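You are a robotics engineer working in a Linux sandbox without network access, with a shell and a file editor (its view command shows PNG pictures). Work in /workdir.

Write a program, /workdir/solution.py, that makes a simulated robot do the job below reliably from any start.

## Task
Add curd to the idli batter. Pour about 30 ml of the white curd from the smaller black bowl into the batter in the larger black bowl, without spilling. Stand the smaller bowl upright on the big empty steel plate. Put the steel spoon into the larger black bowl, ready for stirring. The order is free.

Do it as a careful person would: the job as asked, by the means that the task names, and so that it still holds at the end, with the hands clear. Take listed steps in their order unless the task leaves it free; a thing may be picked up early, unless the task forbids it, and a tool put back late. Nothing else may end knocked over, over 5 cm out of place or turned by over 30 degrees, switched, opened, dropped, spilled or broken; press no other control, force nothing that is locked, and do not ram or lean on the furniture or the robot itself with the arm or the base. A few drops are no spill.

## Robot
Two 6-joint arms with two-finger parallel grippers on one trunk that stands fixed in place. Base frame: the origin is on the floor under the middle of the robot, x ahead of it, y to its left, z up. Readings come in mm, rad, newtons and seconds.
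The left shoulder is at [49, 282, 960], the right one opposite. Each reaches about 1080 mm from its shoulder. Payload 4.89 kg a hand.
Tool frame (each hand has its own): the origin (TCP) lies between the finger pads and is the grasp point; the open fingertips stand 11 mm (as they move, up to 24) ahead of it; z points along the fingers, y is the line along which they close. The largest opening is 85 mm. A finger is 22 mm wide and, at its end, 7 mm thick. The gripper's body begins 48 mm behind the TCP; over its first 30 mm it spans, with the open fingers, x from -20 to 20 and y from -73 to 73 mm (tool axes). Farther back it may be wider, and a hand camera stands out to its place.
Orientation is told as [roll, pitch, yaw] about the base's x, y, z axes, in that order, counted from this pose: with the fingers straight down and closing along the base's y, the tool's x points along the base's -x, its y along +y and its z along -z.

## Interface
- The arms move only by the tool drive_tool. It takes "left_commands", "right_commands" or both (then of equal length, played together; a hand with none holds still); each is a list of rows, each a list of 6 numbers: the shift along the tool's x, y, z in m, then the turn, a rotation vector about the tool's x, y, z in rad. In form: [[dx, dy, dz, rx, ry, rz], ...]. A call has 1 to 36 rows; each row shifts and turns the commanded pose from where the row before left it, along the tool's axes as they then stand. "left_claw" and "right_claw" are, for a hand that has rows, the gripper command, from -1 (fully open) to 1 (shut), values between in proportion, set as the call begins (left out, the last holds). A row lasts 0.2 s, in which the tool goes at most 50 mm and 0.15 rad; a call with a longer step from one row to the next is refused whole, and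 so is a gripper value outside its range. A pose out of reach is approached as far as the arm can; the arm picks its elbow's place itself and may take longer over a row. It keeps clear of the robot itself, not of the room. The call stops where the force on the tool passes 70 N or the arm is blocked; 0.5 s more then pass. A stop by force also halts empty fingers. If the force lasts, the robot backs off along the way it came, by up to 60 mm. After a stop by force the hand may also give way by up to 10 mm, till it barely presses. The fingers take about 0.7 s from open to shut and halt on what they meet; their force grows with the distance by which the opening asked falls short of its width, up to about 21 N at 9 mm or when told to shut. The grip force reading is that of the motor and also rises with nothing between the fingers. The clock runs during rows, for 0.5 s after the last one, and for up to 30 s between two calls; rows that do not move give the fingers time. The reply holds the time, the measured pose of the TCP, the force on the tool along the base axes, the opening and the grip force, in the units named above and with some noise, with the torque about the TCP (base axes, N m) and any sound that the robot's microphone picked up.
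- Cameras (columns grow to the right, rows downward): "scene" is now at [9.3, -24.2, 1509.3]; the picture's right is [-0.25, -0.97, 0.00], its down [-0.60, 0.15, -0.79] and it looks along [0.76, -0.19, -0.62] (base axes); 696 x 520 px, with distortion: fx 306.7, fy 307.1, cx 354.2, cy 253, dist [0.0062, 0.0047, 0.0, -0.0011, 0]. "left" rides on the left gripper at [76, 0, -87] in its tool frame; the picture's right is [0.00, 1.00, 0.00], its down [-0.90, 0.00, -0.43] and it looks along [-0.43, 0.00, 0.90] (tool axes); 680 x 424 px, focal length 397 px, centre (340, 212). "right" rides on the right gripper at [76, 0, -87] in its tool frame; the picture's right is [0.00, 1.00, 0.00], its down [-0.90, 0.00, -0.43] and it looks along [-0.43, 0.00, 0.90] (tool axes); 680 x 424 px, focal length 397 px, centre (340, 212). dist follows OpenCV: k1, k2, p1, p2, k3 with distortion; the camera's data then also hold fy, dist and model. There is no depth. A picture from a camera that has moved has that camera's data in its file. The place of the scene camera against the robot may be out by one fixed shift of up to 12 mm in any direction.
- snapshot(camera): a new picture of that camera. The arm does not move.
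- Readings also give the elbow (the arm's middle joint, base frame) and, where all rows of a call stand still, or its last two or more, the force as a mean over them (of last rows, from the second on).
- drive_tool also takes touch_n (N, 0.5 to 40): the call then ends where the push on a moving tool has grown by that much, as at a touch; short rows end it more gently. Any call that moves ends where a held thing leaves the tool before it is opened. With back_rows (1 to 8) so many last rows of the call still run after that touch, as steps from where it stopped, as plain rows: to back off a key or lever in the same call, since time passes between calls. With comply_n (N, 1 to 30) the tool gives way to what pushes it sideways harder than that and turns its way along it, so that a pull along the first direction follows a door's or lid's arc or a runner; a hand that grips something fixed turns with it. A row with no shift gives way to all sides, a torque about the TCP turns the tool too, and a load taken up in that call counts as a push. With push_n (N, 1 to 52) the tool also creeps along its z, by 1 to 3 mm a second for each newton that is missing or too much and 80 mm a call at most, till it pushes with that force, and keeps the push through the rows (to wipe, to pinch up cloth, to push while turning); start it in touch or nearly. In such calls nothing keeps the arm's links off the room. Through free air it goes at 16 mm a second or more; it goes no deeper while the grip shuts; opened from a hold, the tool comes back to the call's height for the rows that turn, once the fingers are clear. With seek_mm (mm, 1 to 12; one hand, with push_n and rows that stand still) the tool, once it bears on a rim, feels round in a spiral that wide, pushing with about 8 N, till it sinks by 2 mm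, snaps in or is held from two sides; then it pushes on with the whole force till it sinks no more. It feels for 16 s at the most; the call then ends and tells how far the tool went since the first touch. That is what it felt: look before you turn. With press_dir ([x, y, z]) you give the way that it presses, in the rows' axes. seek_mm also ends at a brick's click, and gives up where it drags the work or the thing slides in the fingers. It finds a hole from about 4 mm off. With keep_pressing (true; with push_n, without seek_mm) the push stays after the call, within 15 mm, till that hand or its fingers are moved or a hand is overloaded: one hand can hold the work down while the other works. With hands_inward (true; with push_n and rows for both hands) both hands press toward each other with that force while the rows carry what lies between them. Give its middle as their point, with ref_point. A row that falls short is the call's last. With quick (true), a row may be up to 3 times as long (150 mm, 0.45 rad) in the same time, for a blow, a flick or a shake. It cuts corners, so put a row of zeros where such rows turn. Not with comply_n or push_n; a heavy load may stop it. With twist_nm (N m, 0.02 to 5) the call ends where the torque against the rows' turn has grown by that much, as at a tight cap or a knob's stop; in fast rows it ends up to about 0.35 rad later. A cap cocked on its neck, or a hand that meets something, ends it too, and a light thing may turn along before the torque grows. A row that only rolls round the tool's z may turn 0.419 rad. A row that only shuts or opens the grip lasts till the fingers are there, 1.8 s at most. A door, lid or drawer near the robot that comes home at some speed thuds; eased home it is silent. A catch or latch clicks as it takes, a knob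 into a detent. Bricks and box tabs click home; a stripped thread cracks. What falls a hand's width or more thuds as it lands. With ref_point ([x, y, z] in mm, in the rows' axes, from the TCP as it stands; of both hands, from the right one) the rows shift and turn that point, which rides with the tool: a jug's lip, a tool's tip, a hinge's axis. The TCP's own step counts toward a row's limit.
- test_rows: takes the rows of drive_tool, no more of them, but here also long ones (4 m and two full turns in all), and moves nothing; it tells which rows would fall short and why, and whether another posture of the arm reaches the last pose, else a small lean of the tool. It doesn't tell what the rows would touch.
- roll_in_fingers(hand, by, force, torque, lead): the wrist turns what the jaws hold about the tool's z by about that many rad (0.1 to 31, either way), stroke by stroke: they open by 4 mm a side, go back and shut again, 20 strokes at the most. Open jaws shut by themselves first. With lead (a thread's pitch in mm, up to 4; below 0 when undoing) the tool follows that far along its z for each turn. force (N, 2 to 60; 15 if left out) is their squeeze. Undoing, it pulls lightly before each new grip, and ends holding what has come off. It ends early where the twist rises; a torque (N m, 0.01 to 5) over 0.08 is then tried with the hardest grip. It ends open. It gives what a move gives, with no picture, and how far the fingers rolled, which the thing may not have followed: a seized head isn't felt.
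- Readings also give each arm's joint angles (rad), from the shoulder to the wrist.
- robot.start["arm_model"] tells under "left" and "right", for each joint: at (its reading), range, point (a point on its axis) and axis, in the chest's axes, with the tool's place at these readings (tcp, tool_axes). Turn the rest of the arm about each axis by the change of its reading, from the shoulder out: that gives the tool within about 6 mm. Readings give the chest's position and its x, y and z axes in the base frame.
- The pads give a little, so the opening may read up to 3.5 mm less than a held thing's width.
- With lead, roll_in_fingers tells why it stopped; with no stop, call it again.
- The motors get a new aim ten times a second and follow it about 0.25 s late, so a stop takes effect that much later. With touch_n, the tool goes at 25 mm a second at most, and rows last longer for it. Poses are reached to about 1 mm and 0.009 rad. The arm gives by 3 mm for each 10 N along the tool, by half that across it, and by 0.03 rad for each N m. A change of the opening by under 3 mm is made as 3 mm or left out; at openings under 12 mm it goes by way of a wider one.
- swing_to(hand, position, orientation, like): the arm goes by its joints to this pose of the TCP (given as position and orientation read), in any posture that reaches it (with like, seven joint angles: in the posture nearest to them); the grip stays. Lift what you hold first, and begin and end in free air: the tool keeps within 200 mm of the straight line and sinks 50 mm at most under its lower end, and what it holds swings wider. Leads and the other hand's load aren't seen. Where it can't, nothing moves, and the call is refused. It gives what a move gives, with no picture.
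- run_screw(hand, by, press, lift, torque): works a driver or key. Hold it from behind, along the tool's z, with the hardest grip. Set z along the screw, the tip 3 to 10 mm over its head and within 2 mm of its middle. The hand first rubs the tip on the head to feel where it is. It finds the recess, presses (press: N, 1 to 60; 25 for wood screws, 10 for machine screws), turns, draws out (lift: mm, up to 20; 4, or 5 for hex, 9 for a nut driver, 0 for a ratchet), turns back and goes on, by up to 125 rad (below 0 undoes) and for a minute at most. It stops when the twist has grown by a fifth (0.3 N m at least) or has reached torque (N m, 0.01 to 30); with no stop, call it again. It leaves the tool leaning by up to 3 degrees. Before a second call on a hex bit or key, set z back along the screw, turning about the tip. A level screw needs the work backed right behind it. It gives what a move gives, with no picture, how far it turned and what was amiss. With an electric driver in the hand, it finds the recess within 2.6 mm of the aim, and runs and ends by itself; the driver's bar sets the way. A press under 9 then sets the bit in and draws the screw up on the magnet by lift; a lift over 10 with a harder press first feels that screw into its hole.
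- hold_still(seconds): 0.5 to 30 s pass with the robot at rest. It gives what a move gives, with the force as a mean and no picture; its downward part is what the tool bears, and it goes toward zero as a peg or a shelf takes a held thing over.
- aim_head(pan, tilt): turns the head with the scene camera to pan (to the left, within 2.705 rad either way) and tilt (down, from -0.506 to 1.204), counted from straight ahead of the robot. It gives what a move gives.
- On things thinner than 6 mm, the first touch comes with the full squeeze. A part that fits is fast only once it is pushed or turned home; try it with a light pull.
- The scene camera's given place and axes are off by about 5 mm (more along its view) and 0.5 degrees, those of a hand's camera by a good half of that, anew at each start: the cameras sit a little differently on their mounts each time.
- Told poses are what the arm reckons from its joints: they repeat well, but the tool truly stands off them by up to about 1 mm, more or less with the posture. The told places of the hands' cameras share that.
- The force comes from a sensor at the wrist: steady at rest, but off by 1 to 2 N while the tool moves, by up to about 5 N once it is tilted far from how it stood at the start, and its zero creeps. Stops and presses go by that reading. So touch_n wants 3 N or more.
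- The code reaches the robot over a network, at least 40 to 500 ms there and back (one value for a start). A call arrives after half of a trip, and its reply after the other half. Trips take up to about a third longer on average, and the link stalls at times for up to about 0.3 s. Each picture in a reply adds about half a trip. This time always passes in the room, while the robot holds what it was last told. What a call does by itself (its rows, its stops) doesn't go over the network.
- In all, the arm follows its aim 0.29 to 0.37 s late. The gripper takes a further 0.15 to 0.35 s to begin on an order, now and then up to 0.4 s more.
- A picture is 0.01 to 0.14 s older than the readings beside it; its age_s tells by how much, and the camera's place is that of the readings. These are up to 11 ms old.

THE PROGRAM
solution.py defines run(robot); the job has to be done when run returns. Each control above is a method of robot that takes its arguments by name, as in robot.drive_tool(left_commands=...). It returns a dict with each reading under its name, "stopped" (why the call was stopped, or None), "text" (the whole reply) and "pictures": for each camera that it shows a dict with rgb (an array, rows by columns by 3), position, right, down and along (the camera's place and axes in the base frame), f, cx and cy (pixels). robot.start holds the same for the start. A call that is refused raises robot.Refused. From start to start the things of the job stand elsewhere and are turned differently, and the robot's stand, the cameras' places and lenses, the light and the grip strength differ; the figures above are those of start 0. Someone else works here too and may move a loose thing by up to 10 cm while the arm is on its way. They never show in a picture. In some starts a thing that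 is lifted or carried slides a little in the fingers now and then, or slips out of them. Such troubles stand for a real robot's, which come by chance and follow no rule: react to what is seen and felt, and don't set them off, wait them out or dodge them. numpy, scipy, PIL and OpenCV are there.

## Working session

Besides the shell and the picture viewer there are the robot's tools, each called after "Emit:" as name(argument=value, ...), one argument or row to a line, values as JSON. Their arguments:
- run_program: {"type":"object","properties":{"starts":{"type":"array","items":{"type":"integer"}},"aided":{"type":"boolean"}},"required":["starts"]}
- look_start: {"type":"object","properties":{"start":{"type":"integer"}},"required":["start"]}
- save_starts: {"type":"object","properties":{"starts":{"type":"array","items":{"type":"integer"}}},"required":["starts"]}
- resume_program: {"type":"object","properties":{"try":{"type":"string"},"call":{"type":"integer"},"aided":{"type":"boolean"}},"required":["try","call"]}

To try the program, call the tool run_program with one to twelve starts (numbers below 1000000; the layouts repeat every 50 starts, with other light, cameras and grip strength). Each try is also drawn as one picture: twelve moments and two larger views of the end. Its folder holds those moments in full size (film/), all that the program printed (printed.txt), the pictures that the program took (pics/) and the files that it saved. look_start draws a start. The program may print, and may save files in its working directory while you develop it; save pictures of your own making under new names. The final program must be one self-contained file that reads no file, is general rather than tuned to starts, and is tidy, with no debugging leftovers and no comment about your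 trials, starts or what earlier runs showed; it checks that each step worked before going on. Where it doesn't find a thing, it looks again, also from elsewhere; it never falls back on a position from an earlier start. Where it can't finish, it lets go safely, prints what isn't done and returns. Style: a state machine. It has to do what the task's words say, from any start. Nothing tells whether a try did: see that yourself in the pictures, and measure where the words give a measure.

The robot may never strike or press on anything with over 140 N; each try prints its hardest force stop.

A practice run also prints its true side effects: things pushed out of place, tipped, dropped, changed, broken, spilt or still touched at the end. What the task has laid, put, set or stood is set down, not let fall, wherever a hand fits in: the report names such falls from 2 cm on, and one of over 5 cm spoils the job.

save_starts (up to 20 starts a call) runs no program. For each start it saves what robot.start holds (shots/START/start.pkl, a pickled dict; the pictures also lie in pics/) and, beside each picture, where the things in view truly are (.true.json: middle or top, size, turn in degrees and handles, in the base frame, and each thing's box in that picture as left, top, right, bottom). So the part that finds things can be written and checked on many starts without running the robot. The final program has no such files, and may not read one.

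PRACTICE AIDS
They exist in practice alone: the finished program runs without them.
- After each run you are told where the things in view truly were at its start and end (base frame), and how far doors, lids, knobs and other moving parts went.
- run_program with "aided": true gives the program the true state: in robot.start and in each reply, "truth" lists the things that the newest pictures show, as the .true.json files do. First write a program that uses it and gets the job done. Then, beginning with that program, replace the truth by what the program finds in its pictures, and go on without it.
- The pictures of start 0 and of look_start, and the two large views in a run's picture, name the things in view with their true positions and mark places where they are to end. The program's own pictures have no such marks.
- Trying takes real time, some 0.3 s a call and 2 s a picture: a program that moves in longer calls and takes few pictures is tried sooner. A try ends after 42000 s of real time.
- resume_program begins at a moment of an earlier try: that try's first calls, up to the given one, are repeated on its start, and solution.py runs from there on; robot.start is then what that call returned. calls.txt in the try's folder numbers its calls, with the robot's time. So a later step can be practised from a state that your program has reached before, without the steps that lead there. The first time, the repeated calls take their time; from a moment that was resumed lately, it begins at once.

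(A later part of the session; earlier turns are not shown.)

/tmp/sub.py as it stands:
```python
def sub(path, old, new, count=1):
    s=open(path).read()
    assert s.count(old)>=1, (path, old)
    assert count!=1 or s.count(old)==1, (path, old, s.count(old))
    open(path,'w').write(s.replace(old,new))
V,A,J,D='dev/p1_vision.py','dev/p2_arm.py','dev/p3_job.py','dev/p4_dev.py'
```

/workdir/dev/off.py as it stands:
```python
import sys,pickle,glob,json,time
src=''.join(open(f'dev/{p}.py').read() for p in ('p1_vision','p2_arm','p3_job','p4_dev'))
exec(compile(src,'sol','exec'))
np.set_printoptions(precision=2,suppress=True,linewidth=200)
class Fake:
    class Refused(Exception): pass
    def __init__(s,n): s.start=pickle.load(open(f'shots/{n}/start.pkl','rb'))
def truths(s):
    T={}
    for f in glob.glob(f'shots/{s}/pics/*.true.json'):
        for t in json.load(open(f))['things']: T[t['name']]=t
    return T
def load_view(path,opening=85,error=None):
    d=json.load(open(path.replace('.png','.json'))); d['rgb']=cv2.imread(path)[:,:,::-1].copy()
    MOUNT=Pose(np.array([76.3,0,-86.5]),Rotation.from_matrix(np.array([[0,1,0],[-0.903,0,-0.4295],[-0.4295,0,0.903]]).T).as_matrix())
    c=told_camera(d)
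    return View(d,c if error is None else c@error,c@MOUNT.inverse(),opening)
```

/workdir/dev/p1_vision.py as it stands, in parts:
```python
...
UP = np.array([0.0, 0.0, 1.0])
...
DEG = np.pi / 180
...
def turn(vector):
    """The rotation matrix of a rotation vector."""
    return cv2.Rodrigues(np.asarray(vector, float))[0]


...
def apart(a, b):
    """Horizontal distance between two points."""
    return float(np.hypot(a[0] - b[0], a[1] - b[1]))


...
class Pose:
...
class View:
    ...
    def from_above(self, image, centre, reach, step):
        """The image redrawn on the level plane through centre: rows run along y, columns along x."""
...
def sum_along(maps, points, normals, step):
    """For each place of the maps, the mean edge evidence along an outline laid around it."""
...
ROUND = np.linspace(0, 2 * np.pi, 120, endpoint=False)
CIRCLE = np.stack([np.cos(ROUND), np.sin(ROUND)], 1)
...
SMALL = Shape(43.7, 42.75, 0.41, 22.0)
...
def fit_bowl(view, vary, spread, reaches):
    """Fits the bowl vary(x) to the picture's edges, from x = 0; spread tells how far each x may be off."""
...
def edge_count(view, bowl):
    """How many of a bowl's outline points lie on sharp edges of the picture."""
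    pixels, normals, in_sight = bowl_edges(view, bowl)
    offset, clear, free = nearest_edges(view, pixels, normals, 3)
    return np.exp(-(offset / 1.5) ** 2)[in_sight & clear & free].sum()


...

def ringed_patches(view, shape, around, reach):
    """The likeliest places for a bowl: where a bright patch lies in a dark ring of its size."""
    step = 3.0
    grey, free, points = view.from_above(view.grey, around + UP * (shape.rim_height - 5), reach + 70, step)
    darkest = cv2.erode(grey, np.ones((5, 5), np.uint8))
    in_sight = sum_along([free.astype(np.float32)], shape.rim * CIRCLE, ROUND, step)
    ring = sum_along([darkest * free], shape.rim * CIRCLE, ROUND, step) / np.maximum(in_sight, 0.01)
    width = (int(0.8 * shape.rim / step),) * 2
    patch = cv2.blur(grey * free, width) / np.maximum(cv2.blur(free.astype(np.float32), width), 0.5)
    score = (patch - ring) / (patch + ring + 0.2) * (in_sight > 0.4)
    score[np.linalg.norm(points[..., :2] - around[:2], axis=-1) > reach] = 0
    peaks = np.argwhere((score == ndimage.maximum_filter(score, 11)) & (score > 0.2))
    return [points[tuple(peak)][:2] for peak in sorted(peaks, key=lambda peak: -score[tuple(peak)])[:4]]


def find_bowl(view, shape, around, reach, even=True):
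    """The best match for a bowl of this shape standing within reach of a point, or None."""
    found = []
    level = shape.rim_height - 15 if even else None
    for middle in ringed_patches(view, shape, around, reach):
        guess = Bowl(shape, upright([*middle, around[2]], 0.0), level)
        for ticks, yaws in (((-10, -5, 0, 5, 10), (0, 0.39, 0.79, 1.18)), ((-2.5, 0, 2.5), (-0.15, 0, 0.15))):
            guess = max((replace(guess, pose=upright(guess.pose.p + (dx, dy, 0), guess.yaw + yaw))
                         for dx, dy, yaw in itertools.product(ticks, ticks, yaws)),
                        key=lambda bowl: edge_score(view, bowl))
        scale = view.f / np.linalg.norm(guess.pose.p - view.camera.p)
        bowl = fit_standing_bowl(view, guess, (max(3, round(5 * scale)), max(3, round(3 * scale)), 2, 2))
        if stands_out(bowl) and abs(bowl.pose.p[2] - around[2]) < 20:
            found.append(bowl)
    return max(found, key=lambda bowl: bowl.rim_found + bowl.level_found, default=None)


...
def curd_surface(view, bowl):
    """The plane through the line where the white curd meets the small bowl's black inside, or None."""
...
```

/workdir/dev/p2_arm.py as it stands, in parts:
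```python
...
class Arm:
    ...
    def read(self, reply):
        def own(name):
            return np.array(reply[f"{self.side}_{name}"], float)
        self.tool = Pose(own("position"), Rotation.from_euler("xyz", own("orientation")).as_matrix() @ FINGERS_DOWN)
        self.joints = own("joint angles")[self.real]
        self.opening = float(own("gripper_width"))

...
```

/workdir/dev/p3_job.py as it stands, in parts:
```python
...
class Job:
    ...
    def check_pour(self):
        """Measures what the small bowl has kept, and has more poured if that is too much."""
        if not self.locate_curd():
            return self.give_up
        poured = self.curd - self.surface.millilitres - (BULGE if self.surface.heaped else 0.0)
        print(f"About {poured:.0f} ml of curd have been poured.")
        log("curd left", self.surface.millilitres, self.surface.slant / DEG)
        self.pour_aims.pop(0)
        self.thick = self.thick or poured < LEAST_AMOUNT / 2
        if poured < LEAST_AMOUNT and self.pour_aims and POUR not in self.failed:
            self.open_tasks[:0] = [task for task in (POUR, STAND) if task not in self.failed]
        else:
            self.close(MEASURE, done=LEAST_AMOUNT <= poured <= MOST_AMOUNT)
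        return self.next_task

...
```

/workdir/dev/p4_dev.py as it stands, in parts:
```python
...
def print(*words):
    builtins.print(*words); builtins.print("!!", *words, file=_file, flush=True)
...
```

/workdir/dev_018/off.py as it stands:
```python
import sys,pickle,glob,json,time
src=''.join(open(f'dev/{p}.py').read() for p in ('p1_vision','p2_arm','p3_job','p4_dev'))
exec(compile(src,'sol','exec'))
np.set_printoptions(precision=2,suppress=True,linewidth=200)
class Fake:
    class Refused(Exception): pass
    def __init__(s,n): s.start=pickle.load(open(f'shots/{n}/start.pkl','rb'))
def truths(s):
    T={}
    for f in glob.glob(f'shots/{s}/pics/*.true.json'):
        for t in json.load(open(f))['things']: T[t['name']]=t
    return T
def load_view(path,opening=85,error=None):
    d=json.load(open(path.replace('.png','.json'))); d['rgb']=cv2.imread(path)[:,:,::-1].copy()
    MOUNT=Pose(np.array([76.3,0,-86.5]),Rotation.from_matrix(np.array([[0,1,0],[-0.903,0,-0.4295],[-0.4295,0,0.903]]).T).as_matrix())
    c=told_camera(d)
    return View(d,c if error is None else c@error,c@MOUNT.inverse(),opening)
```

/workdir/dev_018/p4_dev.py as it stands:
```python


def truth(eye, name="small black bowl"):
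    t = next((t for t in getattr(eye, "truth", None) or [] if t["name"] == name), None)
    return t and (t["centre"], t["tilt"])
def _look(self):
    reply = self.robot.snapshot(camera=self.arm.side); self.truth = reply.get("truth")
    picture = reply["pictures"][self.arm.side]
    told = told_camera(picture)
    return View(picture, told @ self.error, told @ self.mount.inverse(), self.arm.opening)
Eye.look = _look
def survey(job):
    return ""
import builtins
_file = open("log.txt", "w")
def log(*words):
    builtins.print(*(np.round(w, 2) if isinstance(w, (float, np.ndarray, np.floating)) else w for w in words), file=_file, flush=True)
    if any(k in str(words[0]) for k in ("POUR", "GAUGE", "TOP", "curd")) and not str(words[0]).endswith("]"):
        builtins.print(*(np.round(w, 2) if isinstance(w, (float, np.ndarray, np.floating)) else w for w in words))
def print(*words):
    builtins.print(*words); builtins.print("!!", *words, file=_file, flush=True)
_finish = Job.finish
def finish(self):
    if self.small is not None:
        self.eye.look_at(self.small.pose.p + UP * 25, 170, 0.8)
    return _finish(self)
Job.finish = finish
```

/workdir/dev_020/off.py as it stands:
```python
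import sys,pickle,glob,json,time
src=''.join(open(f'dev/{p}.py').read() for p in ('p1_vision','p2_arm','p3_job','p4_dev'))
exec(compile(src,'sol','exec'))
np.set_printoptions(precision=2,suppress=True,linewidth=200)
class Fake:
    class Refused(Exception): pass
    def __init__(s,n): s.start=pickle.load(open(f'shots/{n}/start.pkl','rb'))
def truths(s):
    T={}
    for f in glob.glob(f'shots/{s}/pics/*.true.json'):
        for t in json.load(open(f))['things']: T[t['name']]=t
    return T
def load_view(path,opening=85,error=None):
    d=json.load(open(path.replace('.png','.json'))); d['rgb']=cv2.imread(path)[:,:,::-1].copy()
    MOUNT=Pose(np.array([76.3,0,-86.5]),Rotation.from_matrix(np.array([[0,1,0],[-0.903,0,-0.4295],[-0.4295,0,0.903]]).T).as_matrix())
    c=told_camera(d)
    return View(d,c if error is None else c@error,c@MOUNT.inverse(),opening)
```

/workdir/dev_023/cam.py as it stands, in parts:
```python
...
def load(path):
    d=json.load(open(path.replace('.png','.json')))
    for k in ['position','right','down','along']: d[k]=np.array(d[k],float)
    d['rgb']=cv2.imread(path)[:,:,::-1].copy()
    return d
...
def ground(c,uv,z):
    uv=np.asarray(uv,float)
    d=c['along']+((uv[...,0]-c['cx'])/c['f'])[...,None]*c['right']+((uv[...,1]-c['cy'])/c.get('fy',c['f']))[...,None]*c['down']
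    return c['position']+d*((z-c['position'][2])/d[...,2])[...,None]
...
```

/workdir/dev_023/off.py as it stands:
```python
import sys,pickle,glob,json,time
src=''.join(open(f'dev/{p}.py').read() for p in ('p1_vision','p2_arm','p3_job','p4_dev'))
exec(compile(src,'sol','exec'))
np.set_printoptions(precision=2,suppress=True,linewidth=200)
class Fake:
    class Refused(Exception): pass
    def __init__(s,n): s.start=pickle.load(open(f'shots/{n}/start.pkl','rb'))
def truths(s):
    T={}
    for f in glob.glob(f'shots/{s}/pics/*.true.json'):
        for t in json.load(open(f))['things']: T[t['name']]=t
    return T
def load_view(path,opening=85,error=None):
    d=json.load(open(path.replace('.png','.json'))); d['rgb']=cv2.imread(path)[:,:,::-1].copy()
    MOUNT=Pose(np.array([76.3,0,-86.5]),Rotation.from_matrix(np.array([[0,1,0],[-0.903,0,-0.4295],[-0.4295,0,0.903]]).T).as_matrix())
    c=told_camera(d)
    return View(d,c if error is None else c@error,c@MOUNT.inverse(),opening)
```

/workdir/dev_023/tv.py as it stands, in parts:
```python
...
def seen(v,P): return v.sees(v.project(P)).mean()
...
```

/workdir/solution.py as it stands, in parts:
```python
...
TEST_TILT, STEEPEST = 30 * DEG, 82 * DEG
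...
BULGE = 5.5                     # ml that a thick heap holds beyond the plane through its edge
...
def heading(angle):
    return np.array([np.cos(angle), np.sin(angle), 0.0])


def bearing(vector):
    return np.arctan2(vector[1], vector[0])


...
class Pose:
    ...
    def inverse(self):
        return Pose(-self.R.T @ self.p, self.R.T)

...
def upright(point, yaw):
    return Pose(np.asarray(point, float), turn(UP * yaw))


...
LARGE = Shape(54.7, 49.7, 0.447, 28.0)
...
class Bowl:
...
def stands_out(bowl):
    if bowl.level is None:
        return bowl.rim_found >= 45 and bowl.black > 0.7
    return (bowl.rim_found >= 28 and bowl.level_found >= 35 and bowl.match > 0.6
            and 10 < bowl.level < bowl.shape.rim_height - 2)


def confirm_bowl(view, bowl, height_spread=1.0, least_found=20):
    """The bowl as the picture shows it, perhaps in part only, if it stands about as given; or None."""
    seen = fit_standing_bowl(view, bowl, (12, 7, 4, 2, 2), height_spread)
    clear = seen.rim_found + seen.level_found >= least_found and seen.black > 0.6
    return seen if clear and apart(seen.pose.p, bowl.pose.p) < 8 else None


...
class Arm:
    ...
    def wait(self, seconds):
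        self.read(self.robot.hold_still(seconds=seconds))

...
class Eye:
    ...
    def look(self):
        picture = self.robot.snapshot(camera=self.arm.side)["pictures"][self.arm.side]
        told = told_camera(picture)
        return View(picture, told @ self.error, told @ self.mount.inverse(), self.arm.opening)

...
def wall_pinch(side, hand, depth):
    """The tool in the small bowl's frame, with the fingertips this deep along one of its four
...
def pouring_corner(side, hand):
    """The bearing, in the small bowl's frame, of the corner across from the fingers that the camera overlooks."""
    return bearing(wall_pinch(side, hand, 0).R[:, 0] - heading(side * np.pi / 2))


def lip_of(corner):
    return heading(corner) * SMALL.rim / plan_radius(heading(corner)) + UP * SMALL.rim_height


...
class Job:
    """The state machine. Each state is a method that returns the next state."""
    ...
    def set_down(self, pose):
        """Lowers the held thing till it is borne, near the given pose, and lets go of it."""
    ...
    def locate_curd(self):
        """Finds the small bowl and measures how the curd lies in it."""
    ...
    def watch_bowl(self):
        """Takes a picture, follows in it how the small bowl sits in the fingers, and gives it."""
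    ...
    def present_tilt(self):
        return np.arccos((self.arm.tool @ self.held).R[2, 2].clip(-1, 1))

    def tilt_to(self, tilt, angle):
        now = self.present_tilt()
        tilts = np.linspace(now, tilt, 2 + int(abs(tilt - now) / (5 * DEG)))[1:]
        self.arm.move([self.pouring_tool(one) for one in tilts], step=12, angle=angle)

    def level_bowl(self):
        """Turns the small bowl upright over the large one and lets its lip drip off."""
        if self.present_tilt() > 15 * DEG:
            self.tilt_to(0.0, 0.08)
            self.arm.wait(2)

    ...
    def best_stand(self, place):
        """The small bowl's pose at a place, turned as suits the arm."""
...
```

View /workdir/m.png

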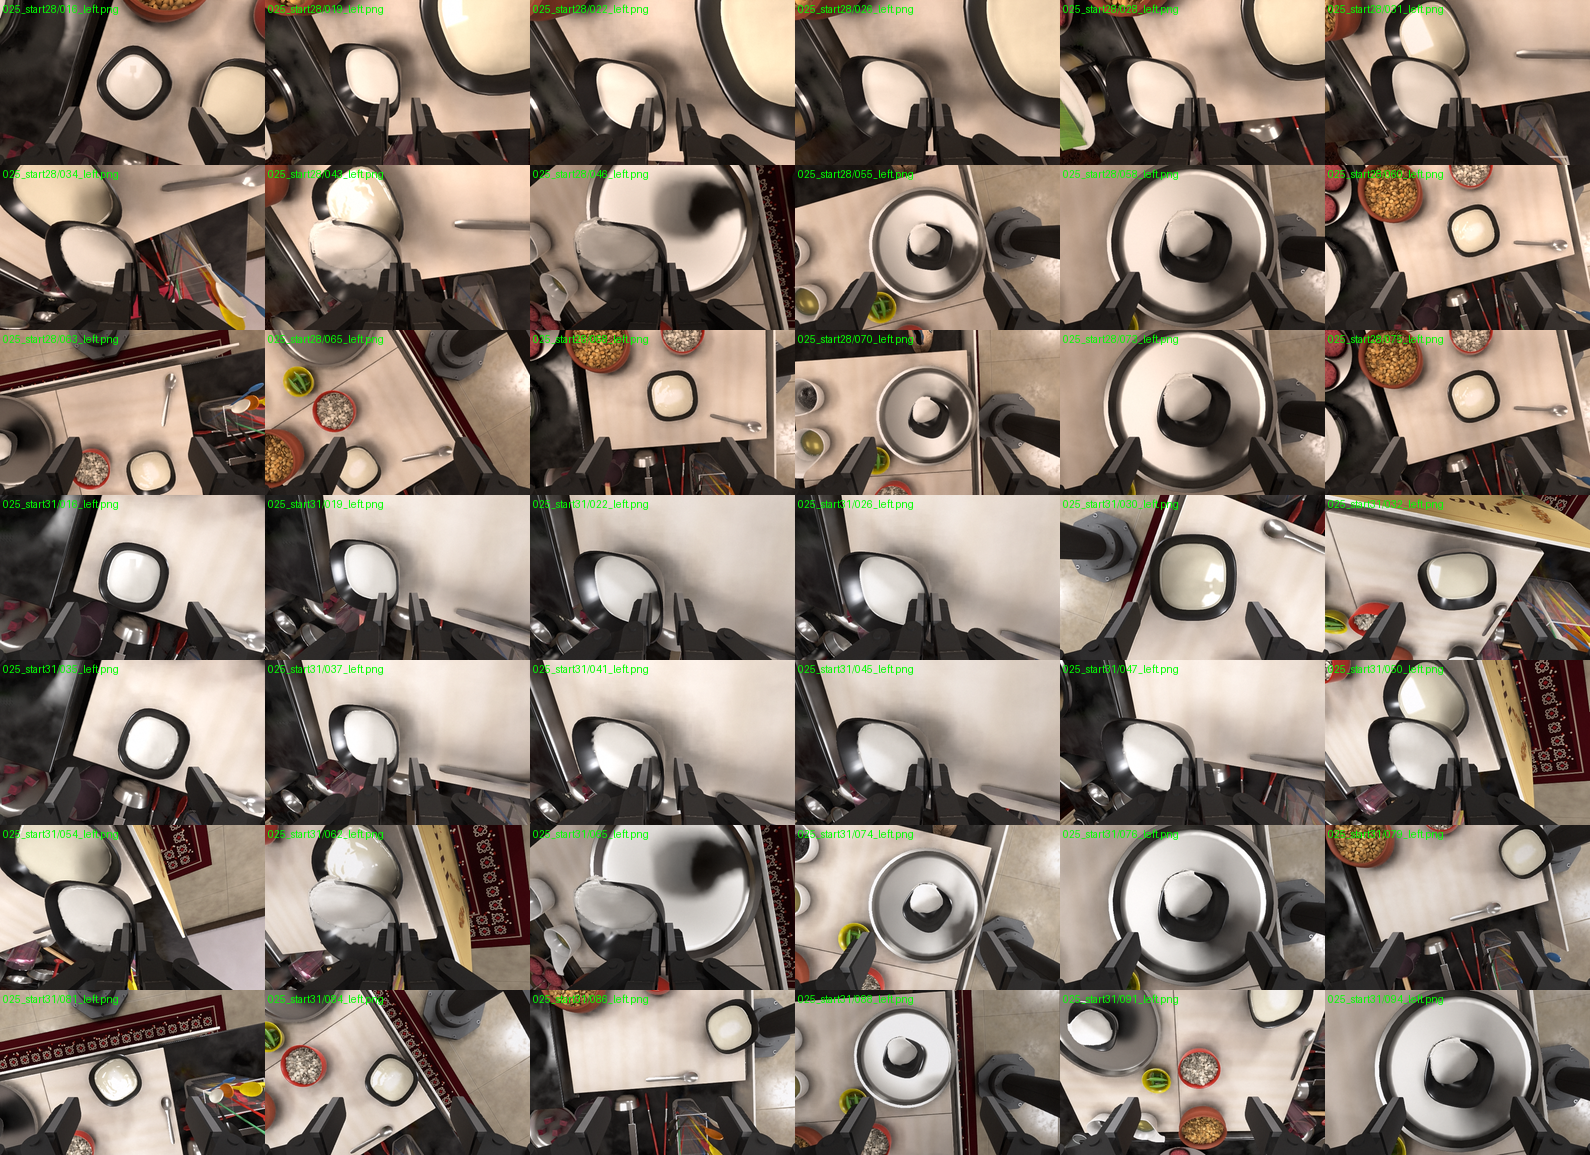

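```bash
cd /workdir && for r in runs/019_start12 runs/020_start19; do echo "$r: $(grep -h 'POUR\|About\|TOP\|^curd' $r/log.txt | sed 's/of curd have been poured.//; s/(\[.*\], /(/' | cut -c1-60 | tr '\n' ';' | cut -c1-620)"; done
cat > dev/t_unev.py <<'E'
exec(open('dev/off.py').read())
import builtins
P=builtins.print; log=lambda *w: None
_so=stands_out
def stands_out(b):
    P('     cand',np.round(b.pose.p-at,1),round(b.yaw/DEG),b.rim_found,round(b.black,2),round(b.match,2)); return _so(b)
for f in sys.argv[1:]:
    v=load_view(f,85); a=v.camera.R[:,2]
    d=(898-v.camera.p[2])/a[2]; at=v.camera.p+a*d; at[2]=868
    P(f, [np.round(p-at[:2]) for p in ringed_patches(v,SMALL,at,130)]); b=find_bowl(v,SMALL,at,130,even=False)
E
python3 dev/t_unev.py runs/025_start28/pics/058_left.png runs/025_start28/pics/073_left.png runs/025_start31/pics/076_left.png runs/025_start31/pics/094_left.png runs/025_start26/pics/123_left.png
```

```text
runs/019_start12: curd 90.89 90.89 0.0;[57.2] POUR tilt 57.81 runny False 9.23 (57);!! About 21 ml ;curd left 65.16 28.56;TOP VIEW ml 6.98;curd 90.89 65.14 28.81;[133.0] POUR tilt 61.87 runny False 31.11 (60);!! About 40 ml ;curd left 45.54 31.4;TOP VIEW ml 7.02;
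runs/020_start19: curd 93.03 93.03 0.0;[66.3] POUR tilt 38.68 runny True 26.87 (38);!! About 3 ml ;curd left 89.58 13.8;TOP VIEW ml -0.06;curd 93.03 89.12 13.85;[154.7] POUR tilt 38.68 runny True 33.04 (37);!! About 2 ml ;curd left 91.38 9.46;TOP VIEW ml 0.03;curd 93.03 90.55 9.27;[244.2] POUR tilt 40.6 runny True 22.07 (40);!! About 8 ml ;curd left 85.22 13.74;TOP VIEW ml 0.06;TOP VIEW ml 0.04;TOP VIEW ml 0.04;TOP VIEW ml 0.09;TOP VIEW ml 0.03;TOP VIEW ml -0.0;TOP VIEW ml 0.03;
runs/025_start28/pics/058_left.png [array([25., 67.]), array([-80.,   1.]), array([-65., -50.]), array([70., 19.])]
     cand [21.5 53.8  1.4] 69 25 0.76 0.21
     cand [-71.5  -0.4  -0.7] 68 8 0.68 0.07
     cand [-56.2 -62.6   1.9] 53 10 0.49 0.11
     cand [56.1 23.9  2.1] 36 5 0.43 0.05
runs/025_start28/pics/073_left.png [array([34., 61.]), array([-80.,  -2.]), array([ 70., -20.]), array([-65., -50.])]
     cand [30.3 51.6 -2.7] 63 32 0.72 0.28
     cand [-69.7  -3.9   1.7] 68 7 0.72 0.06
     cand [ 59.7 -20.8   0.3] 74 20 0.46 0.18
     cand [-60.2 -62.9  -2. ] 1 16 0.48 0.19
runs/025_start31/pics/076_left.png [array([28., 67.]), array([-80.,   1.]), array([67., 25.]), array([-26., 124.])]
     cand [17.  55.8 -1.3] 73 26 0.78 0.22
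     cand [-73.3   0.8   0.7] 45 9 0.65 0.08
     cand [56.8 23.3 -1.3] 33 3 0.39 0.03
     cand [-41.2 138.6   1.2] 17 11 0.79 0.42
runs/025_start31/pics/094_left.png [array([28., 67.]), array([-80.,  -2.]), array([67., 25.]), array([-68., -50.])]
     cand [25.1 57.7 -5.7] 65 33 0.72 0.28
     cand [-73.8   2.    1.3] 46 12 0.66 0.11
     cand [55.  22.5  1.8] 24 3 0.38 0.03
     cand [-61.7 -59.2   1.3] -1 15 0.49 0.17
runs/025_start26/pics/123_left.png [array([34., 67.]), array([-2., -5.]), array([-86.,   4.]), array([73., 22.])]
     cand [31.9 57.1 -1.8] 61 22 0.62 0.19
     cand [-1.5  2.5 11.9] -17 88 0.8 0.73
     cand [-78.3   0.2   0.8] 48 6 0.69 0.06
     cand [75.1 21.3 -0.2] 21 7 0.4 0.07
```

```bash
cd /workdir && python3 - <<'E'
exec(open('/tmp/sub.py').read())
sub(V,'''def ringed_patches(view, shape, around, reach):
    """The likeliest places for a bowl: where a bright patch lies in a dark ring of its size."""
''','''def dark_rings(view, shape, around, reach, even):
    """The likeliest places for a bowl: where a dark ring of its size lies around a bright patch
    or, if its content may be uneven, on a bright ground."""
''')
sub(V,'''    width = (int(0.8 * shape.rim / step),) * 2
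    patch = cv2.blur(grey * free, width) / np.maximum(cv2.blur(free.astype(np.float32), width), 0.5)
    score = (patch - ring) / (patch + ring + 0.2) * (in_sight > 0.4)
''','''    bright = mean_along(grey, 0.3 * shape.rim if even else 1.3 * shape.rim)
    score = (bright - ring) / (bright + ring + 0.2) * (in_sight > 0.4)
''') if 0 else None
sub(V,'''    score = (patch - ring) / (patch + ring + 0.2) * (in_sight > 0.4)
''','''    if not even:
        patch = (patch + 2 * sum_along([darkest * free], (shape.rim + 16) * CIRCLE, ROUND, step)) / 3
    score = (patch - ring) / (patch + ring + 0.2) * (in_sight > 0.4)
''')
sub(V,"for middle in ringed_patches(view, shape, around, reach):","for middle in dark_rings(view, shape, around, reach, even):")
E
cat > dev/t_unev.py <<'E'
exec(open('dev/off.py').read())
import builtins
P=builtins.print; log=lambda *w: None
res=[]
for run in sorted(glob.glob('runs/019_*')+glob.glob('runs/02[0345]_*'))[int(sys.argv[1])::2]:
  o=[]
  for f in sorted(glob.glob(run+'/pics/*_left.png'))[3:]:
    v=load_view(f,85); a=v.camera.R[:,2]
    if a[2]>-0.7: continue
    d=(898-v.camera.p[2])/a[2]; at=v.camera.p+a*d; at[2]=868
    if at[1]>-100 or not (abs(d-215)<7 or abs(d-320)<9): continue
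    c=dark_rings(v,SMALL,at,130 if d<300 else 330,False); k=[i for i,p in enumerate(c) if apart(p,at)<14]
    b=find_bowl(v,SMALL,at,130,even=False); s=b and curd_surface(v,b)
    o.append(f"{d:.0f}:{k}"+(f" r{b.rim_found} b{b.black:.2f} {s.millilitres if s else -1:.0f}" if b else ' NONE'))
  P(run[5:],' | '.join(o[:5]))
E
(OMP_NUM_THREADS=1 python3 dev/t_unev.py 0 > /tmp/a.txt & OMP_NUM_THREADS=1 python3 dev/t_unev.py 1 > /tmp/b.txt; wait); sort /tmp/a.txt /tmp/b.txt
```

```text
019_start11 209:[] NONE | 320:[0] r78 b0.79 41 | 216:[0] r92 b0.82 40
019_start12 218:[] NONE | 318:[0] r83 b0.78 66 | 214:[0] r91 b0.86 65 | 218:[0] r91 b0.86 65 | 210:[] NONE
019_start13 215:[] NONE | 321:[0] r89 b0.90 50 | 216:[0] r90 b0.93 48
019_start14 213:[] NONE | 318:[0] r85 b0.87 50 | 213:[0] r91 b0.94 50
019_start7 213:[] NONE | 320:[0] r86 b0.91 59 | 215:[0] r93 b0.90 56
019_start8 214:[] NONE | 319:[0] r78 b0.85 60 | 216:[0] r96 b0.87 58
020_start15 217:[] NONE | 322:[0] r94 b0.81 60 | 218:[0] NONE
020_start16 211:[] NONE | 321:[0] r70 b0.75 48 | 215:[0] r86 b0.84 47
020_start17 219:[] NONE | 321:[0] r71 b0.72 47 | 218:[0] r96 b0.88 43
020_start18 317:[0] r86 b0.82 54 | 212:[0] r93 b0.86 52
020_start19 208:[] NONE | 315:[0] r85 b0.76 92 | 210:[0] r90 b0.87 90 | 215:[0] r90 b0.87 89 | 314:[0] r100 b0.87 92
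020_start2 215:[] NONE | 321:[0] r84 b0.84 49 | 216:[0] r99 b0.93 47
020_start5 212:[] NONE | 319:[0] r81 b0.82 56 | 215:[0] r90 b0.89 55
020_start60 217:[] NONE | 320:[0] r78 b0.85 51 | 215:[0] r92 b0.88 50
023_start15 219:[] NONE | 320:[0] r90 b0.88 60 | 215:[0] r94 b0.94 59
023_start16 210:[] NONE | 320:[0] r81 b0.77 44 | 215:[0] r85 b0.85 44
023_start18 209:[] NONE | 320:[0] r85 b0.82 55 | 214:[0] r92 b0.84 53
023_start19 211:[] NONE | 319:[0] r75 b0.71 56 | 214:[0] r78 b0.85 55
023_start5 218:[] NONE | 320:[0] r72 b0.72 60 | 214:[0] r84 b0.79 58
024_start20 212:[] NONE | 319:[0] r94 b0.85 49 | 215:[0] r92 b0.93 48
024_start21 213:[] NONE | 318:[0] r89 b0.85 64 | 214:[0] r92 b0.91 62
024_start22 210:[] NONE | 319:[0] r83 b0.79 42 | 215:[0] r85 b0.83 41
024_start23 215:[] NONE | 319:[0] r82 b0.83 63 | 215:[0] r96 b0.88 64
024_start24 212:[] NONE | 319:[0] r80 b0.78 58 | 215:[0] r82 b0.73 56
024_start25 216:[] NONE | 320:[0] r84 b0.78 44 | 215:[0] r82 b0.87 44
025_start26 320:[0] r94 b0.88 70 | 215:[0] r90 b0.97 70 | 219:[0] r89 b0.97 70 | 211:[] NONE | 212:[] NONE
025_start27 319:[0] r85 b0.86 37 | 215:[0] r92 b0.93 36
025_start28 214:[] NONE | 320:[0] NONE | 215:[0] r81 b0.72 43 | 212:[0] r82 b0.74 43 | 220:[0] r81 b0.75 43
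025_start29 210:[] NONE | 319:[0] r77 b0.78 38 | 214:[0] r91 b0.88 38
025_start30 211:[] NONE | 318:[0] r79 b0.83 58 | 214:[0] r90 b0.90 57
025_start31 217:[] NONE | 320:[0] NONE | 216:[0] NONE | 218:[0] NONE | 219:[0] NONE
025_start32 211:[] NONE | 319:[0] r93 b0.85 61 | 213:[0] r95 b0.86 60
```

```bash
cd /workdir && cat > dev/t_unev2.py <<'E'
exec(open('dev/off.py').read())
import builtins
P=builtins.print; log=lambda *w: None
C=[]
def stands_out(b): C.append(b); return False
out=[]
for run in sorted(glob.glob('runs/02[0345]_*'))[int(sys.argv[1])::2]:
  for f in sorted(glob.glob(run+'/pics/*_left.png'))[1:]:
    v=load_view(f,85); a=v.camera.R[:,2]
    if a[2]>-0.7: continue
    d=(868-v.camera.p[2])/a[2]; at=v.camera.p+a*d
    if d<225 or (d<330 and not abs((898-v.camera.p[2])/a[2]-215)<7): continue
    C.clear(); find_bowl(v,SMALL,at,330 if d>330 else 130,even=False)
    for b in C:
        if b.rim_found>=36 and abs(b.pose.p[2]-868)<20:
            img,_,_=v.from_above(v.rgb,b.pose.p+UP*42,60,1.2)
            out.append((f,d,b.rim_found,b.black,b.match,(img[:,:,::-1]*255).astype(np.uint8)))
pickle.dump(out,open(f'/tmp/un{sys.argv[1]}.pkl','wb'))
E
(OMP_NUM_THREADS=1 timeout 570 python3 dev/t_unev2.py 0 & OMP_NUM_THREADS=1 timeout 570 python3 dev/t_unev2.py 1; wait); python3 - <<'E'
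import pickle,numpy as np,cv2
o=pickle.load(open('/tmp/un0.pkl','rb'))+pickle.load(open('/tmp/un1.pkl','rb')); print(len(o))
o=sorted([x for x in o if x[2]<72 or x[3]<0.76],key=lambda x:-x[2]); print(len(o))
ims=[]
for f,d,r,b,m,im in o[:120]:
    im=np.vstack([im[:100,:100],np.zeros((14,100,3),np.uint8)]); cv2.putText(im,f"r{r} b{b*100:.0f} m{m*100:.0f}",(1,111),0,.38,(0,255,255),1); ims.append(im)
while len(ims)%15: ims.append(ims[0]*0)
cv2.imwrite('/workdir/m.png',np.vstack([np.hstack(ims[k:k+15]) for k in range(0,len(ims),15)]))
E
```

```text
222
104
```

View /workdir/m.png

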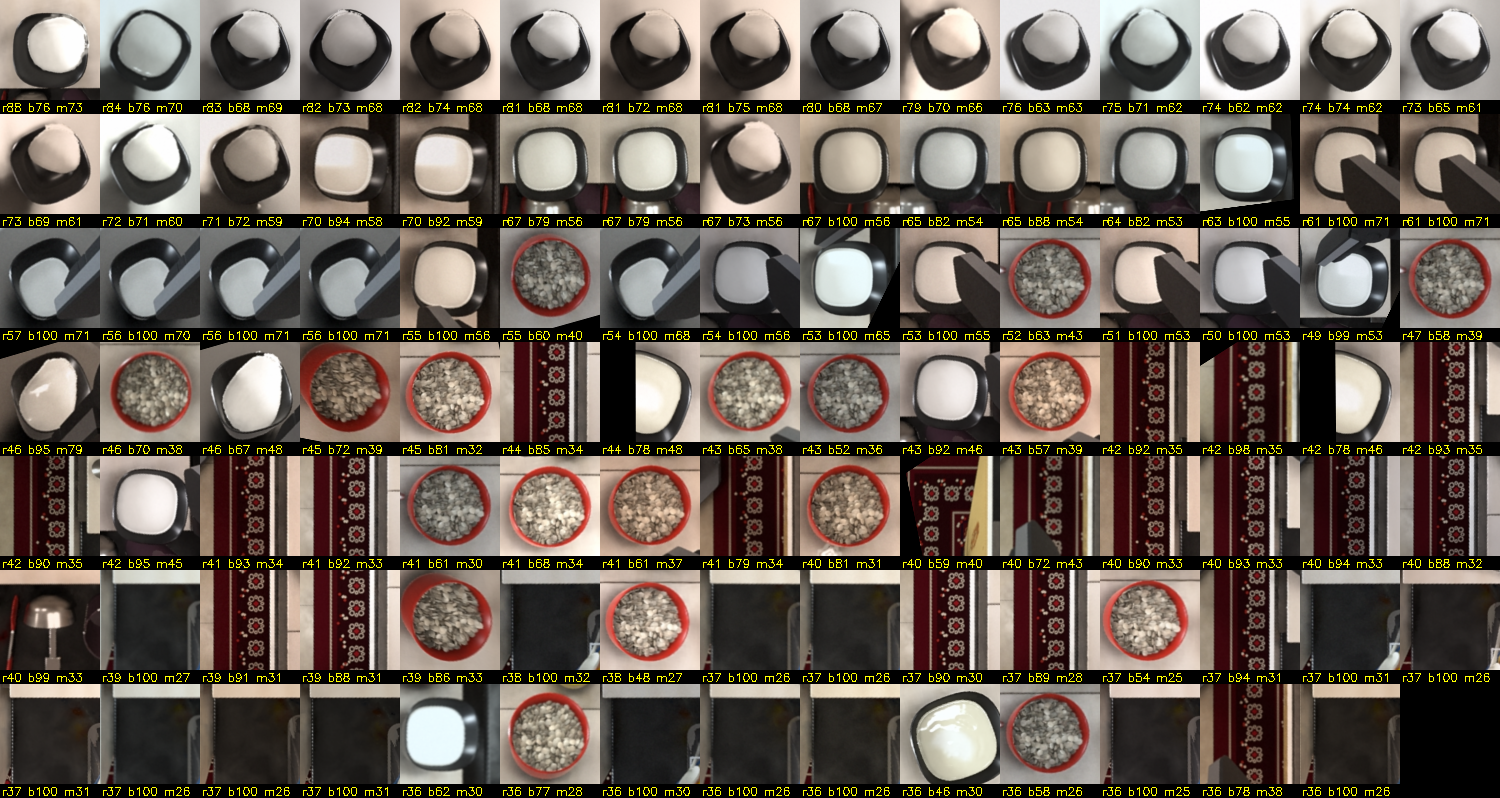

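```bash
cd /workdir && python3 - <<'E'
exec(open('/tmp/sub.py').read())
sub(V,"return bowl.rim_found >= 45 and bowl.black > 0.7","return bowl.rim_found >= 45 and bowl.match > 0.48 and bowl.black > 0.5")
sub(V,"least_found and seen.black > 0.6","least_found and seen.black > 0.5")
E
python3 dev/final.py; cp solution.py /tmp/final_026.py; cat dev/mk.sh; cat dev/p5_stage.py; python3 dev/t_26.py runs/025_start28 E16 U58 L9 | grep -v surface;  python3 dev/t_26.py runs/025_start31 E16 U76 | grep -v surface; grep -n "" runs/019_start12/calls.txt | sed -n 20,90p | awk '{printf "%s %s %s; ", $1,$2,substr($4,1,5)}'
```

```text
attributes never read set() | lines 1402 | longest 119
cd /workdir; cat dev/p1_vision.py dev/p2_arm.py dev/p3_job.py dev/p4_dev.py > solution.py; python -c "import ast;ast.parse(open('solution.py').read())"; date
def run(robot):
    job = Job(robot)
    job.open_tasks = [LAY]
    job.park(); job.find_batter()
    job.park = lambda: job.next_task
    lay = job.lay_spoon
    todo = [18] if job.large.pose.p[0] < 760 else []
    def lay_spoon():
        if not todo:
            return lay()
        back = todo.pop(0)
        cost, job.way = job.best_rest(job.held)
        over = job.laying_poses(job.held, job.way)[0]
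        job.carry(over.shifted(heading(job.way) * back))
        job.arm.grip(20); job.arm.wait(1); job.arm.grip(0)
        raise Trouble("STAGED DROP")
    job.lay_spoon = lay_spoon
    job.run()
E16 (array([897.25, 181.33, 866.99]), np.float64(26.12396479365774), 115, np.float64(0.8583333333333333), np.float64(0.9791666666666666))
    (np.float64(79.64041920680552), np.float64(0.3163081248674651)) 77.5688919812358
U58 (array([ 618.12, -191.09,  870.91]), None, 81, np.float64(0.725), np.float64(0.675))
    (np.float64(42.56786069443985), np.float64(40.48369483266545)) None
L9 level 33.17034703675893 0.0
E16 (array([934.6 , 181.36, 865.48]), np.float64(27.064623181858394), 97, np.float64(0.925), np.float64(0.9041666666666667))
    (np.float64(83.43369733163101), np.float64(0.43520110582225685)) 81.72966233702644
U76 (array([ 673.39, -242.64,  869.4 ]), None, 81, np.float64(0.6833333333333333), np.float64(0.675))
    (np.float64(46.24918413195726), np.float64(40.19716387105903)) None
20:20 36.6 drive; 21:21 36.7 snaps; 22:22 39.7 drive; 23:23 39.8 snaps; 24:24 41.4 drive; 25:25 44.3 drive; 26:26 44.4 snaps; 27:27 52.2 drive; 28:28 57.2 hold_; 29:29 57.3 snaps; 30:30 61.1 drive; 31:31 63.6 hold_; 32:32 63.8 snaps; 33:33 69.0 drive; 34:34 69.1 snaps; 35:35 70.5 drive; 36:36 73.8 drive; 37:37 76.4 drive; 38:38 77.9 drive; 39:39 79.7 drive; 40:40 82.6 drive; 41:41 82.7 snaps; 42:42 85.0 drive; 43:43 85.1 snaps; 44:44 91.3 drive; 45:45 91.4 snaps; 46:46 97.6 drive; 47:47 97.7 snaps; 48:48 101.6 drive; 49:49 101.7 snaps; 50:50 103.4 drive; 51:51 105.5 drive; 52:52 105.6 snaps; 53:53 106.9 drive; 54:54 108.4 drive; 55:55 108.5 snaps; 56:56 110.3 drive; 57:57 110.4 snaps; 58:58 115.2 drive; 59:59 115.3 snaps; 60:60 116.8 drive; 61:61 119.8 drive; 62:62 119.9 snaps; 63:63 127.9 drive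; 64:64 133.0 hold_; 65:65 133.1 snaps; 66:66 137.0 drive; 67:67 139.6 hold_; 68:68 139.7 snaps; 69:69 145.1 drive; 70:70 145.2 snaps; 71:71 146.6 drive; 72:72 149.9 drive; 73:73 152.7 drive; 74:74 154.0 drive; 75:75 155.9 drive; 76:76 159.0 drive; 77:77 159.1 snaps; 78:78 161.4 drive; 79:79 161.5 snaps; 80:80 165.1 drive; 81:81 165.1 snaps; 82:82 168.3 drive; 83:83 168.4 snaps; 84:84 172.8 drive; 85:85 172.9 snaps; 86:86 175.1 drive; 87:87 178.4 drive; 88:88 178.5 snaps; 89:89 179.5 drive; 90:90 182.3 drive; 
```

Emit:
save_starts(
  starts=[26],
)

```text
shots/26: start.pkl, pics/000_scene.true.json, pics/000_right.true.json, pics/000_left.true.json
```

```bash
cd /workdir && cat > dev/p6_exp.py <<'E'

class Wrap:
    def __init__(s, robot): s.r = robot; s.start = START; s.Refused = robot.Refused
    def __getattr__(s, k): return getattr(s.r, k)
def run(robot):
    job = Job(Wrap(robot)); job.arm.read(robot.start); job.eye.board = 868.0
    job.large = Bowl(LARGE, upright([*LARGE_AT, 868.0], 0.0), 33.0)
    job.plate = np.array([*PLATE_AT, 868.0]); job.stirred = True; job.curd = CURD
    hand = min((1, -1), key=lambda h: abs(np.arccos((job.arm.tool @ wall_pinch(0, h, 16).inverse()).R[2, 2]) - TEST_TILT))
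    job.pinch = (0, hand); job.held = wall_pinch(0, hand, DEPTH).inverse(); job.small = Bowl(SMALL, job.arm.tool @ job.held)
    job.watch_bowl()
    job.way = bearing((job.arm.tool @ job.held).R @ heading(pouring_corner(*job.pinch)))
    now = job.arm.tool @ job.held
    lip = now(lip_of(pouring_corner(*job.pinch)))
    job.large = Bowl(LARGE, upright([lip[0], lip[1], 868.0], 0.0), 33.0)
    print("depth", job.depth(), "tilt", job.present_tilt() / DEG, "lip", lip)
    tilt = TILT * DEG
    job.tilt_to(tilt, RATE or max(0.015, (tilt - TEST_TILT) / 33))
    for t in HOLDS:
        job.eye.look(); job.arm.wait(t)
    job.eye.look()
    job.level_bowl(); job.watch_bowl()
    print("depth", job.depth())
    job.set_down(job.best_stand(job.plate))
    job.locate_curd()
    print("RESULT", TILT, HOLDS, "left", round(job.surface.millilitres, 1), round(job.surface.slant / DEG), "poured", round(CURD - job.surface.millilitres - BULGE, 1))
E
cat > dev/exp.py <<'E'
import sys,pickle,numpy as np
start,curd,depth,tilt,rate=int(sys.argv[1]),*map(float,sys.argv[2:6]); holds=list(map(float,sys.argv[6:]))
d=pickle.load(open(f'/workdir/shots/{start}/start.pkl','rb'))
d['pictures']={'left':{k:(np.asarray(v).tolist()) for k,v in d['pictures']['left'].items() if k!='rgb'}}
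d={k:v for k,v in d.items() if k not in('text','truth')}
import json,glob
T={t['name']:t for f in glob.glob(f'/workdir/shots/{start}/pics/*.true.json') for t in json.load(open(f))['things']}
c=lambda n:(T[n].get('centre') or T[n].get('middle'))[:2]
s=''.join(open(f'/workdir/dev/{p}.py').read() for p in ('p1_vision','p2_arm','p3_job','p4_dev','p6_exp'))
s+=f"\nSTART={json.loads(json.dumps(d,default=lambda x:np.asarray(x).tolist()))!r}\nCURD,DEPTH,TILT,RATE,HOLDS={curd},{depth},{tilt},{rate},{holds}\nLARGE_AT,PLATE_AT={c('large black bowl')},{c('large steel plate')}\n"
open('/workdir/solution.py','w').write(s)
E
python3 dev/exp.py 26 93.3 15 58.5 0 2 2 2 2 3 && tail -c 300 solution.py
```

```text
des': [False, False, False, False, False, False, False], 'tcp': [445.0, -162.3, 283.6], 'tool_axes': [[-1.0, -0.0007, 0.0008], [-0.0007, 1.0, 0.0016], [-0.0008, 0.0016, -1.0]]}}}
CURD,DEPTH,TILT,RATE,HOLDS=93.3,15.0,58.5,0.0,[2.0, 2.0, 2.0, 2.0, 3.0]
LARGE_AT,PLATE_AT=[733.0, 207.0],[625.0, -190.0]
```

Emit:
resume_program(
  try="runs/025_start26",
  call=28,
)

```text
start 26: the program crashed; ended at 52 s after 1 calls; force stops 0; side effects: curd bowl is still touched; picture: runs/027_start26/film.png
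truly, at the start (base frame, mm): small black bowl middle [885.0, 233.0, 890.0], turned -86.0 degrees; large black bowl middle [733.0, 207.0, 894.0], turned 167.0 degrees; large steel plate middle [625.0, -190.0, 880.0], turned -90.0 degrees; steel spoon middle [607.0, 59.0, 872.0], turned 55.0 degrees; long spoon middle [643.0, 364.0, 880.0], turned -142.0 degrees; drink stirrer middle [648.0, 369.0, 884.0], turned 179.0 degrees; long spoon middle [643.0, 418.0, 880.0], turned 152.0 degrees; long spoon middle [648.0, 394.0, 870.0], turned -163.0 degrees; long spoon middle [642.0, 448.0, 880.0], turned 164.0 degrees; long spoon middle [691.0, 369.0, 875.0], turned -21.0 degrees; drink stirrer middle [702.0, 418.0, 898.0], turned 11.0 degrees; long spoon middle [692.0, 398.0, 874.0], turned -29.0 degrees; long spoon middle [652.0, 433.0, 861.0], turned -161.0 degrees; long spoon middle [697.0, 457.0, 880.0], turned 28.0 degrees; cutlery caddy middle [670.0, 428.0, 834.0], turned -90.0 degrees; small spoon middle [647.0, 480.0, 823.0], turned -179.0 degrees
truly, at the end (base frame, mm): small black bowl middle [707.0, 253.0, 963.0], turned -110.0 degrees; large black bowl middle [733.0, 207.0, 894.0], turned 167.0 degrees; large steel plate middle [625.0, -190.0, 880.0], turned -90.0 degrees; steel spoon middle [607.0, 59.0, 872.0], turned 55.0 degrees; long spoon middle [643.0, 364.0, 880.0], turned -142.0 degrees; long spoon middle [691.0, 369.0, 875.0], turned -21.0 degrees; drink stirrer middle [648.0, 369.0, 884.0], turned 179.0 degrees; long spoon middle [692.0, 398.0, 874.0], turned -29.0 degrees; long spoon middle [648.0, 394.0, 870.0], turned -163.0 degrees; drink stirrer middle [702.0, 418.0, 898.0], turned 11.0 degrees; long spoon middle [643.0, 418.0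, 880.0], turned 152.0 degrees; long spoon middle [652.0, 433.0, 861.0], turned -161.0 degrees; long spoon middle [642.0, 448.0, 880.0], turned 164.0 degrees; long spoon middle [697.0, 457.0, 880.0], turned 28.0 degrees; cutlery caddy middle [670.0, 428.0, 834.0], turned -90.0 degrees; red bowl middle [725.0, 17.0, 888.0], turned -90.0 degrees
Traceback (most recent call last):
  File "solution.py", line 1493, in run
    job.watch_bowl()
    ~~~~~~~~~~~~~~^^
  File "solution.py", line 1455, in watch_bowl
    view = _watch(self)
  File "solution.py", line 1177, in watch_bowl
    raise Trouble("the small bowl is not seen in the fingers as it was")
<run_path>.Trouble: the small bowl is not seen in the fingers as it was
```

```bash
cd /workdir && python3 - <<'E'
exec(open('/tmp/sub.py').read())
sub('dev/p6_exp.py','''    job.watch_bowl()
    job.way =''','''    view = job.eye.look()
    fits = [fit_bowl(view, lambda x: Bowl(SMALL, view.tool @ Pose(x[:3] + (0, dy, dz), turn(x[3:])) @ job.held, None), (2, 2, 3, 0.015, 0.01, 0.01), (12, 7, 4, 2, 2)) for dy in (-2, 0, 2) for dz in (-4, 0, 4)]
    best = max(fits, key=lambda b: edge_count(view, b))
    job.held = view.tool.inverse() @ best.pose
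    print(hand, edge_count(view, best))
    job.watch_bowl()
    job.way =''')
E
cat > /tmp/t.py <<'E'
exec(open('dev/off.py').read())
import builtins
for n in (34,103):
  view=load_view(f'runs/025_start26/pics/{n:03d}_left.png',2)
  for h in (1,-1):
   for D in (15,22):
    held=wall_pinch(0,h,D).inverse()
    fits = [fit_bowl(view, lambda x: Bowl(SMALL, view.tool @ Pose(x[:3] + (0, dy, dz), turn(x[3:])) @ held, None), (2, 2, 3, 0.015, 0.01, 0.01), (12, 7, 4, 2, 2)) for dy in (-2, 0, 2) for dz in (-4, 0, 4)]
    b=max(fits, key=lambda b: edge_count(view, b))
    builtins.print(n,h,D,np.arccos((view.tool@held).R[2,2])/DEG,edge_count(view,b),b.pose(UP*22),(view.tool.inverse()@b.pose).p-held.p)
E
python3 /tmp/t.py
```

```text
34 1 15 30.741710139145198 49.96687038029373 [703.32 250.15 969.88] [ 1.14  1.74 -4.45]
34 1 22 30.741710139145198 49.982577022336415 [703.51 250.27 969.63] [1.06 1.57 2.85]
34 -1 15 29.550224759337265 9.0096545529842 [644.89 272.04 972.14] [-0.37 -0.87 -5.37]
34 -1 22 29.550224759337265 8.945836244744314 [644.84 272.22 971.88] [-0.41 -0.73  1.94]
103 1 15 31.26764660074047 37.84862278715567 [705.83 251.64 969.14] [  0.43   0.34 -11.78]
103 1 22 31.26764660074047 39.32133150640023 [705.16 251.17 969.94] [ 0.78  0.95 -5.81]
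103 -1 15 29.291395091638325 7.600365457324515 [644.19 279.64 964.64] [-1.09  3.26 -5.02]
103 -1 22 29.291395091638325 7.729359226070441 [646.51 275.01 968.7 ] [ 0.65 -0.22 -3.04]
```

```bash
cd /workdir && python3 - <<'E'
exec(open('/tmp/sub.py').read())
sub('dev/p6_exp.py','''    hand = min((1, -1), key=lambda h: abs(np.arccos((job.arm.tool @ wall_pinch(0, h, 16).inverse()).R[2, 2]) - TEST_TILT))
''','''    hand = 1; job.eye.error = Pose(np.array([0, 0, 7.0]), np.eye(3))
''')
E
python3 dev/exp.py 26 93.3 14 58.5 0 2 2 2 2 3
```

```text
(no output)
```

Emit:
resume_program(
  try="runs/025_start26",
  call=28,
)

```text
start 26: the program ran to its end; ended at 100 s after 24 calls; force stops 0; side effects: none; picture: runs/028_start26/film.png
truly, at the start (base frame, mm): small black bowl middle [885.0, 233.0, 890.0], turned -86.0 degrees; large black bowl middle [733.0, 207.0, 894.0], turned 167.0 degrees; large steel plate middle [625.0, -190.0, 880.0], turned -90.0 degrees; steel spoon middle [607.0, 59.0, 872.0], turned 55.0 degrees; long spoon middle [643.0, 364.0, 880.0], turned -142.0 degrees; drink stirrer middle [648.0, 369.0, 884.0], turned 179.0 degrees; long spoon middle [643.0, 418.0, 880.0], turned 152.0 degrees; long spoon middle [648.0, 394.0, 870.0], turned -163.0 degrees; long spoon middle [642.0, 448.0, 880.0], turned 164.0 degrees; long spoon middle [691.0, 369.0, 875.0], turned -21.0 degrees; drink stirrer middle [702.0, 418.0, 898.0], turned 11.0 degrees; long spoon middle [692.0, 398.0, 874.0], turned -29.0 degrees; long spoon middle [652.0, 433.0, 861.0], turned -161.0 degrees; long spoon middle [697.0, 457.0, 880.0], turned 28.0 degrees; cutlery caddy middle [670.0, 428.0, 834.0], turned -90.0 degrees; small spoon middle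 [647.0, 480.0, 823.0], turned -179.0 degrees
truly, at the end (base frame, mm): small black bowl middle [625.0, -198.0, 894.0], turned -110.0 degrees; large black bowl middle [733.0, 207.0, 894.0], turned 167.0 degrees; large steel plate middle [625.0, -190.0, 880.0], turned -90.0 degrees; steel spoon middle [607.0, 59.0, 872.0], turned 55.0 degrees; green chilli middle [755.0, -86.0, 891.0], turned 83.0 degrees; green chilli middle [752.0, -88.0, 876.0], turned 93.0 degrees; yellow dish middle [762.0, -88.0, 881.0], turned -90.0 degrees; green chilli middle [776.0, -85.0, 890.0], turned -85.0 degrees; red bowl middle [725.0, 17.0, 888.0], turned -90.0 degrees; oil bowl middle [917.0, -130.0, 900.0], turned 82.0 degrees; dal pouch middle [626.0, -435.0, 860.0], turned -94.0 degrees; mustard bowl middle [923.0, -254.0, 900.0], turned 38.0 degrees; clay bowl middle [912.0, 29.0, 897.0], turned -90.0 degrees; dal pouch middle [745.0, -537.0, 860.0], turned -87.0 degrees
1 50.087609224586195
depth 14.939840782988913 tilt 30.938649712387665 lip [729.91936867 208.65285128 959.38468723]
SLID 14.94 8.72 None
depth 8.71969052042272
RESULT 58.5 [2.0, 2.0, 2.0, 2.0, 3.0] left 61.6 26 poured 26.2
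```

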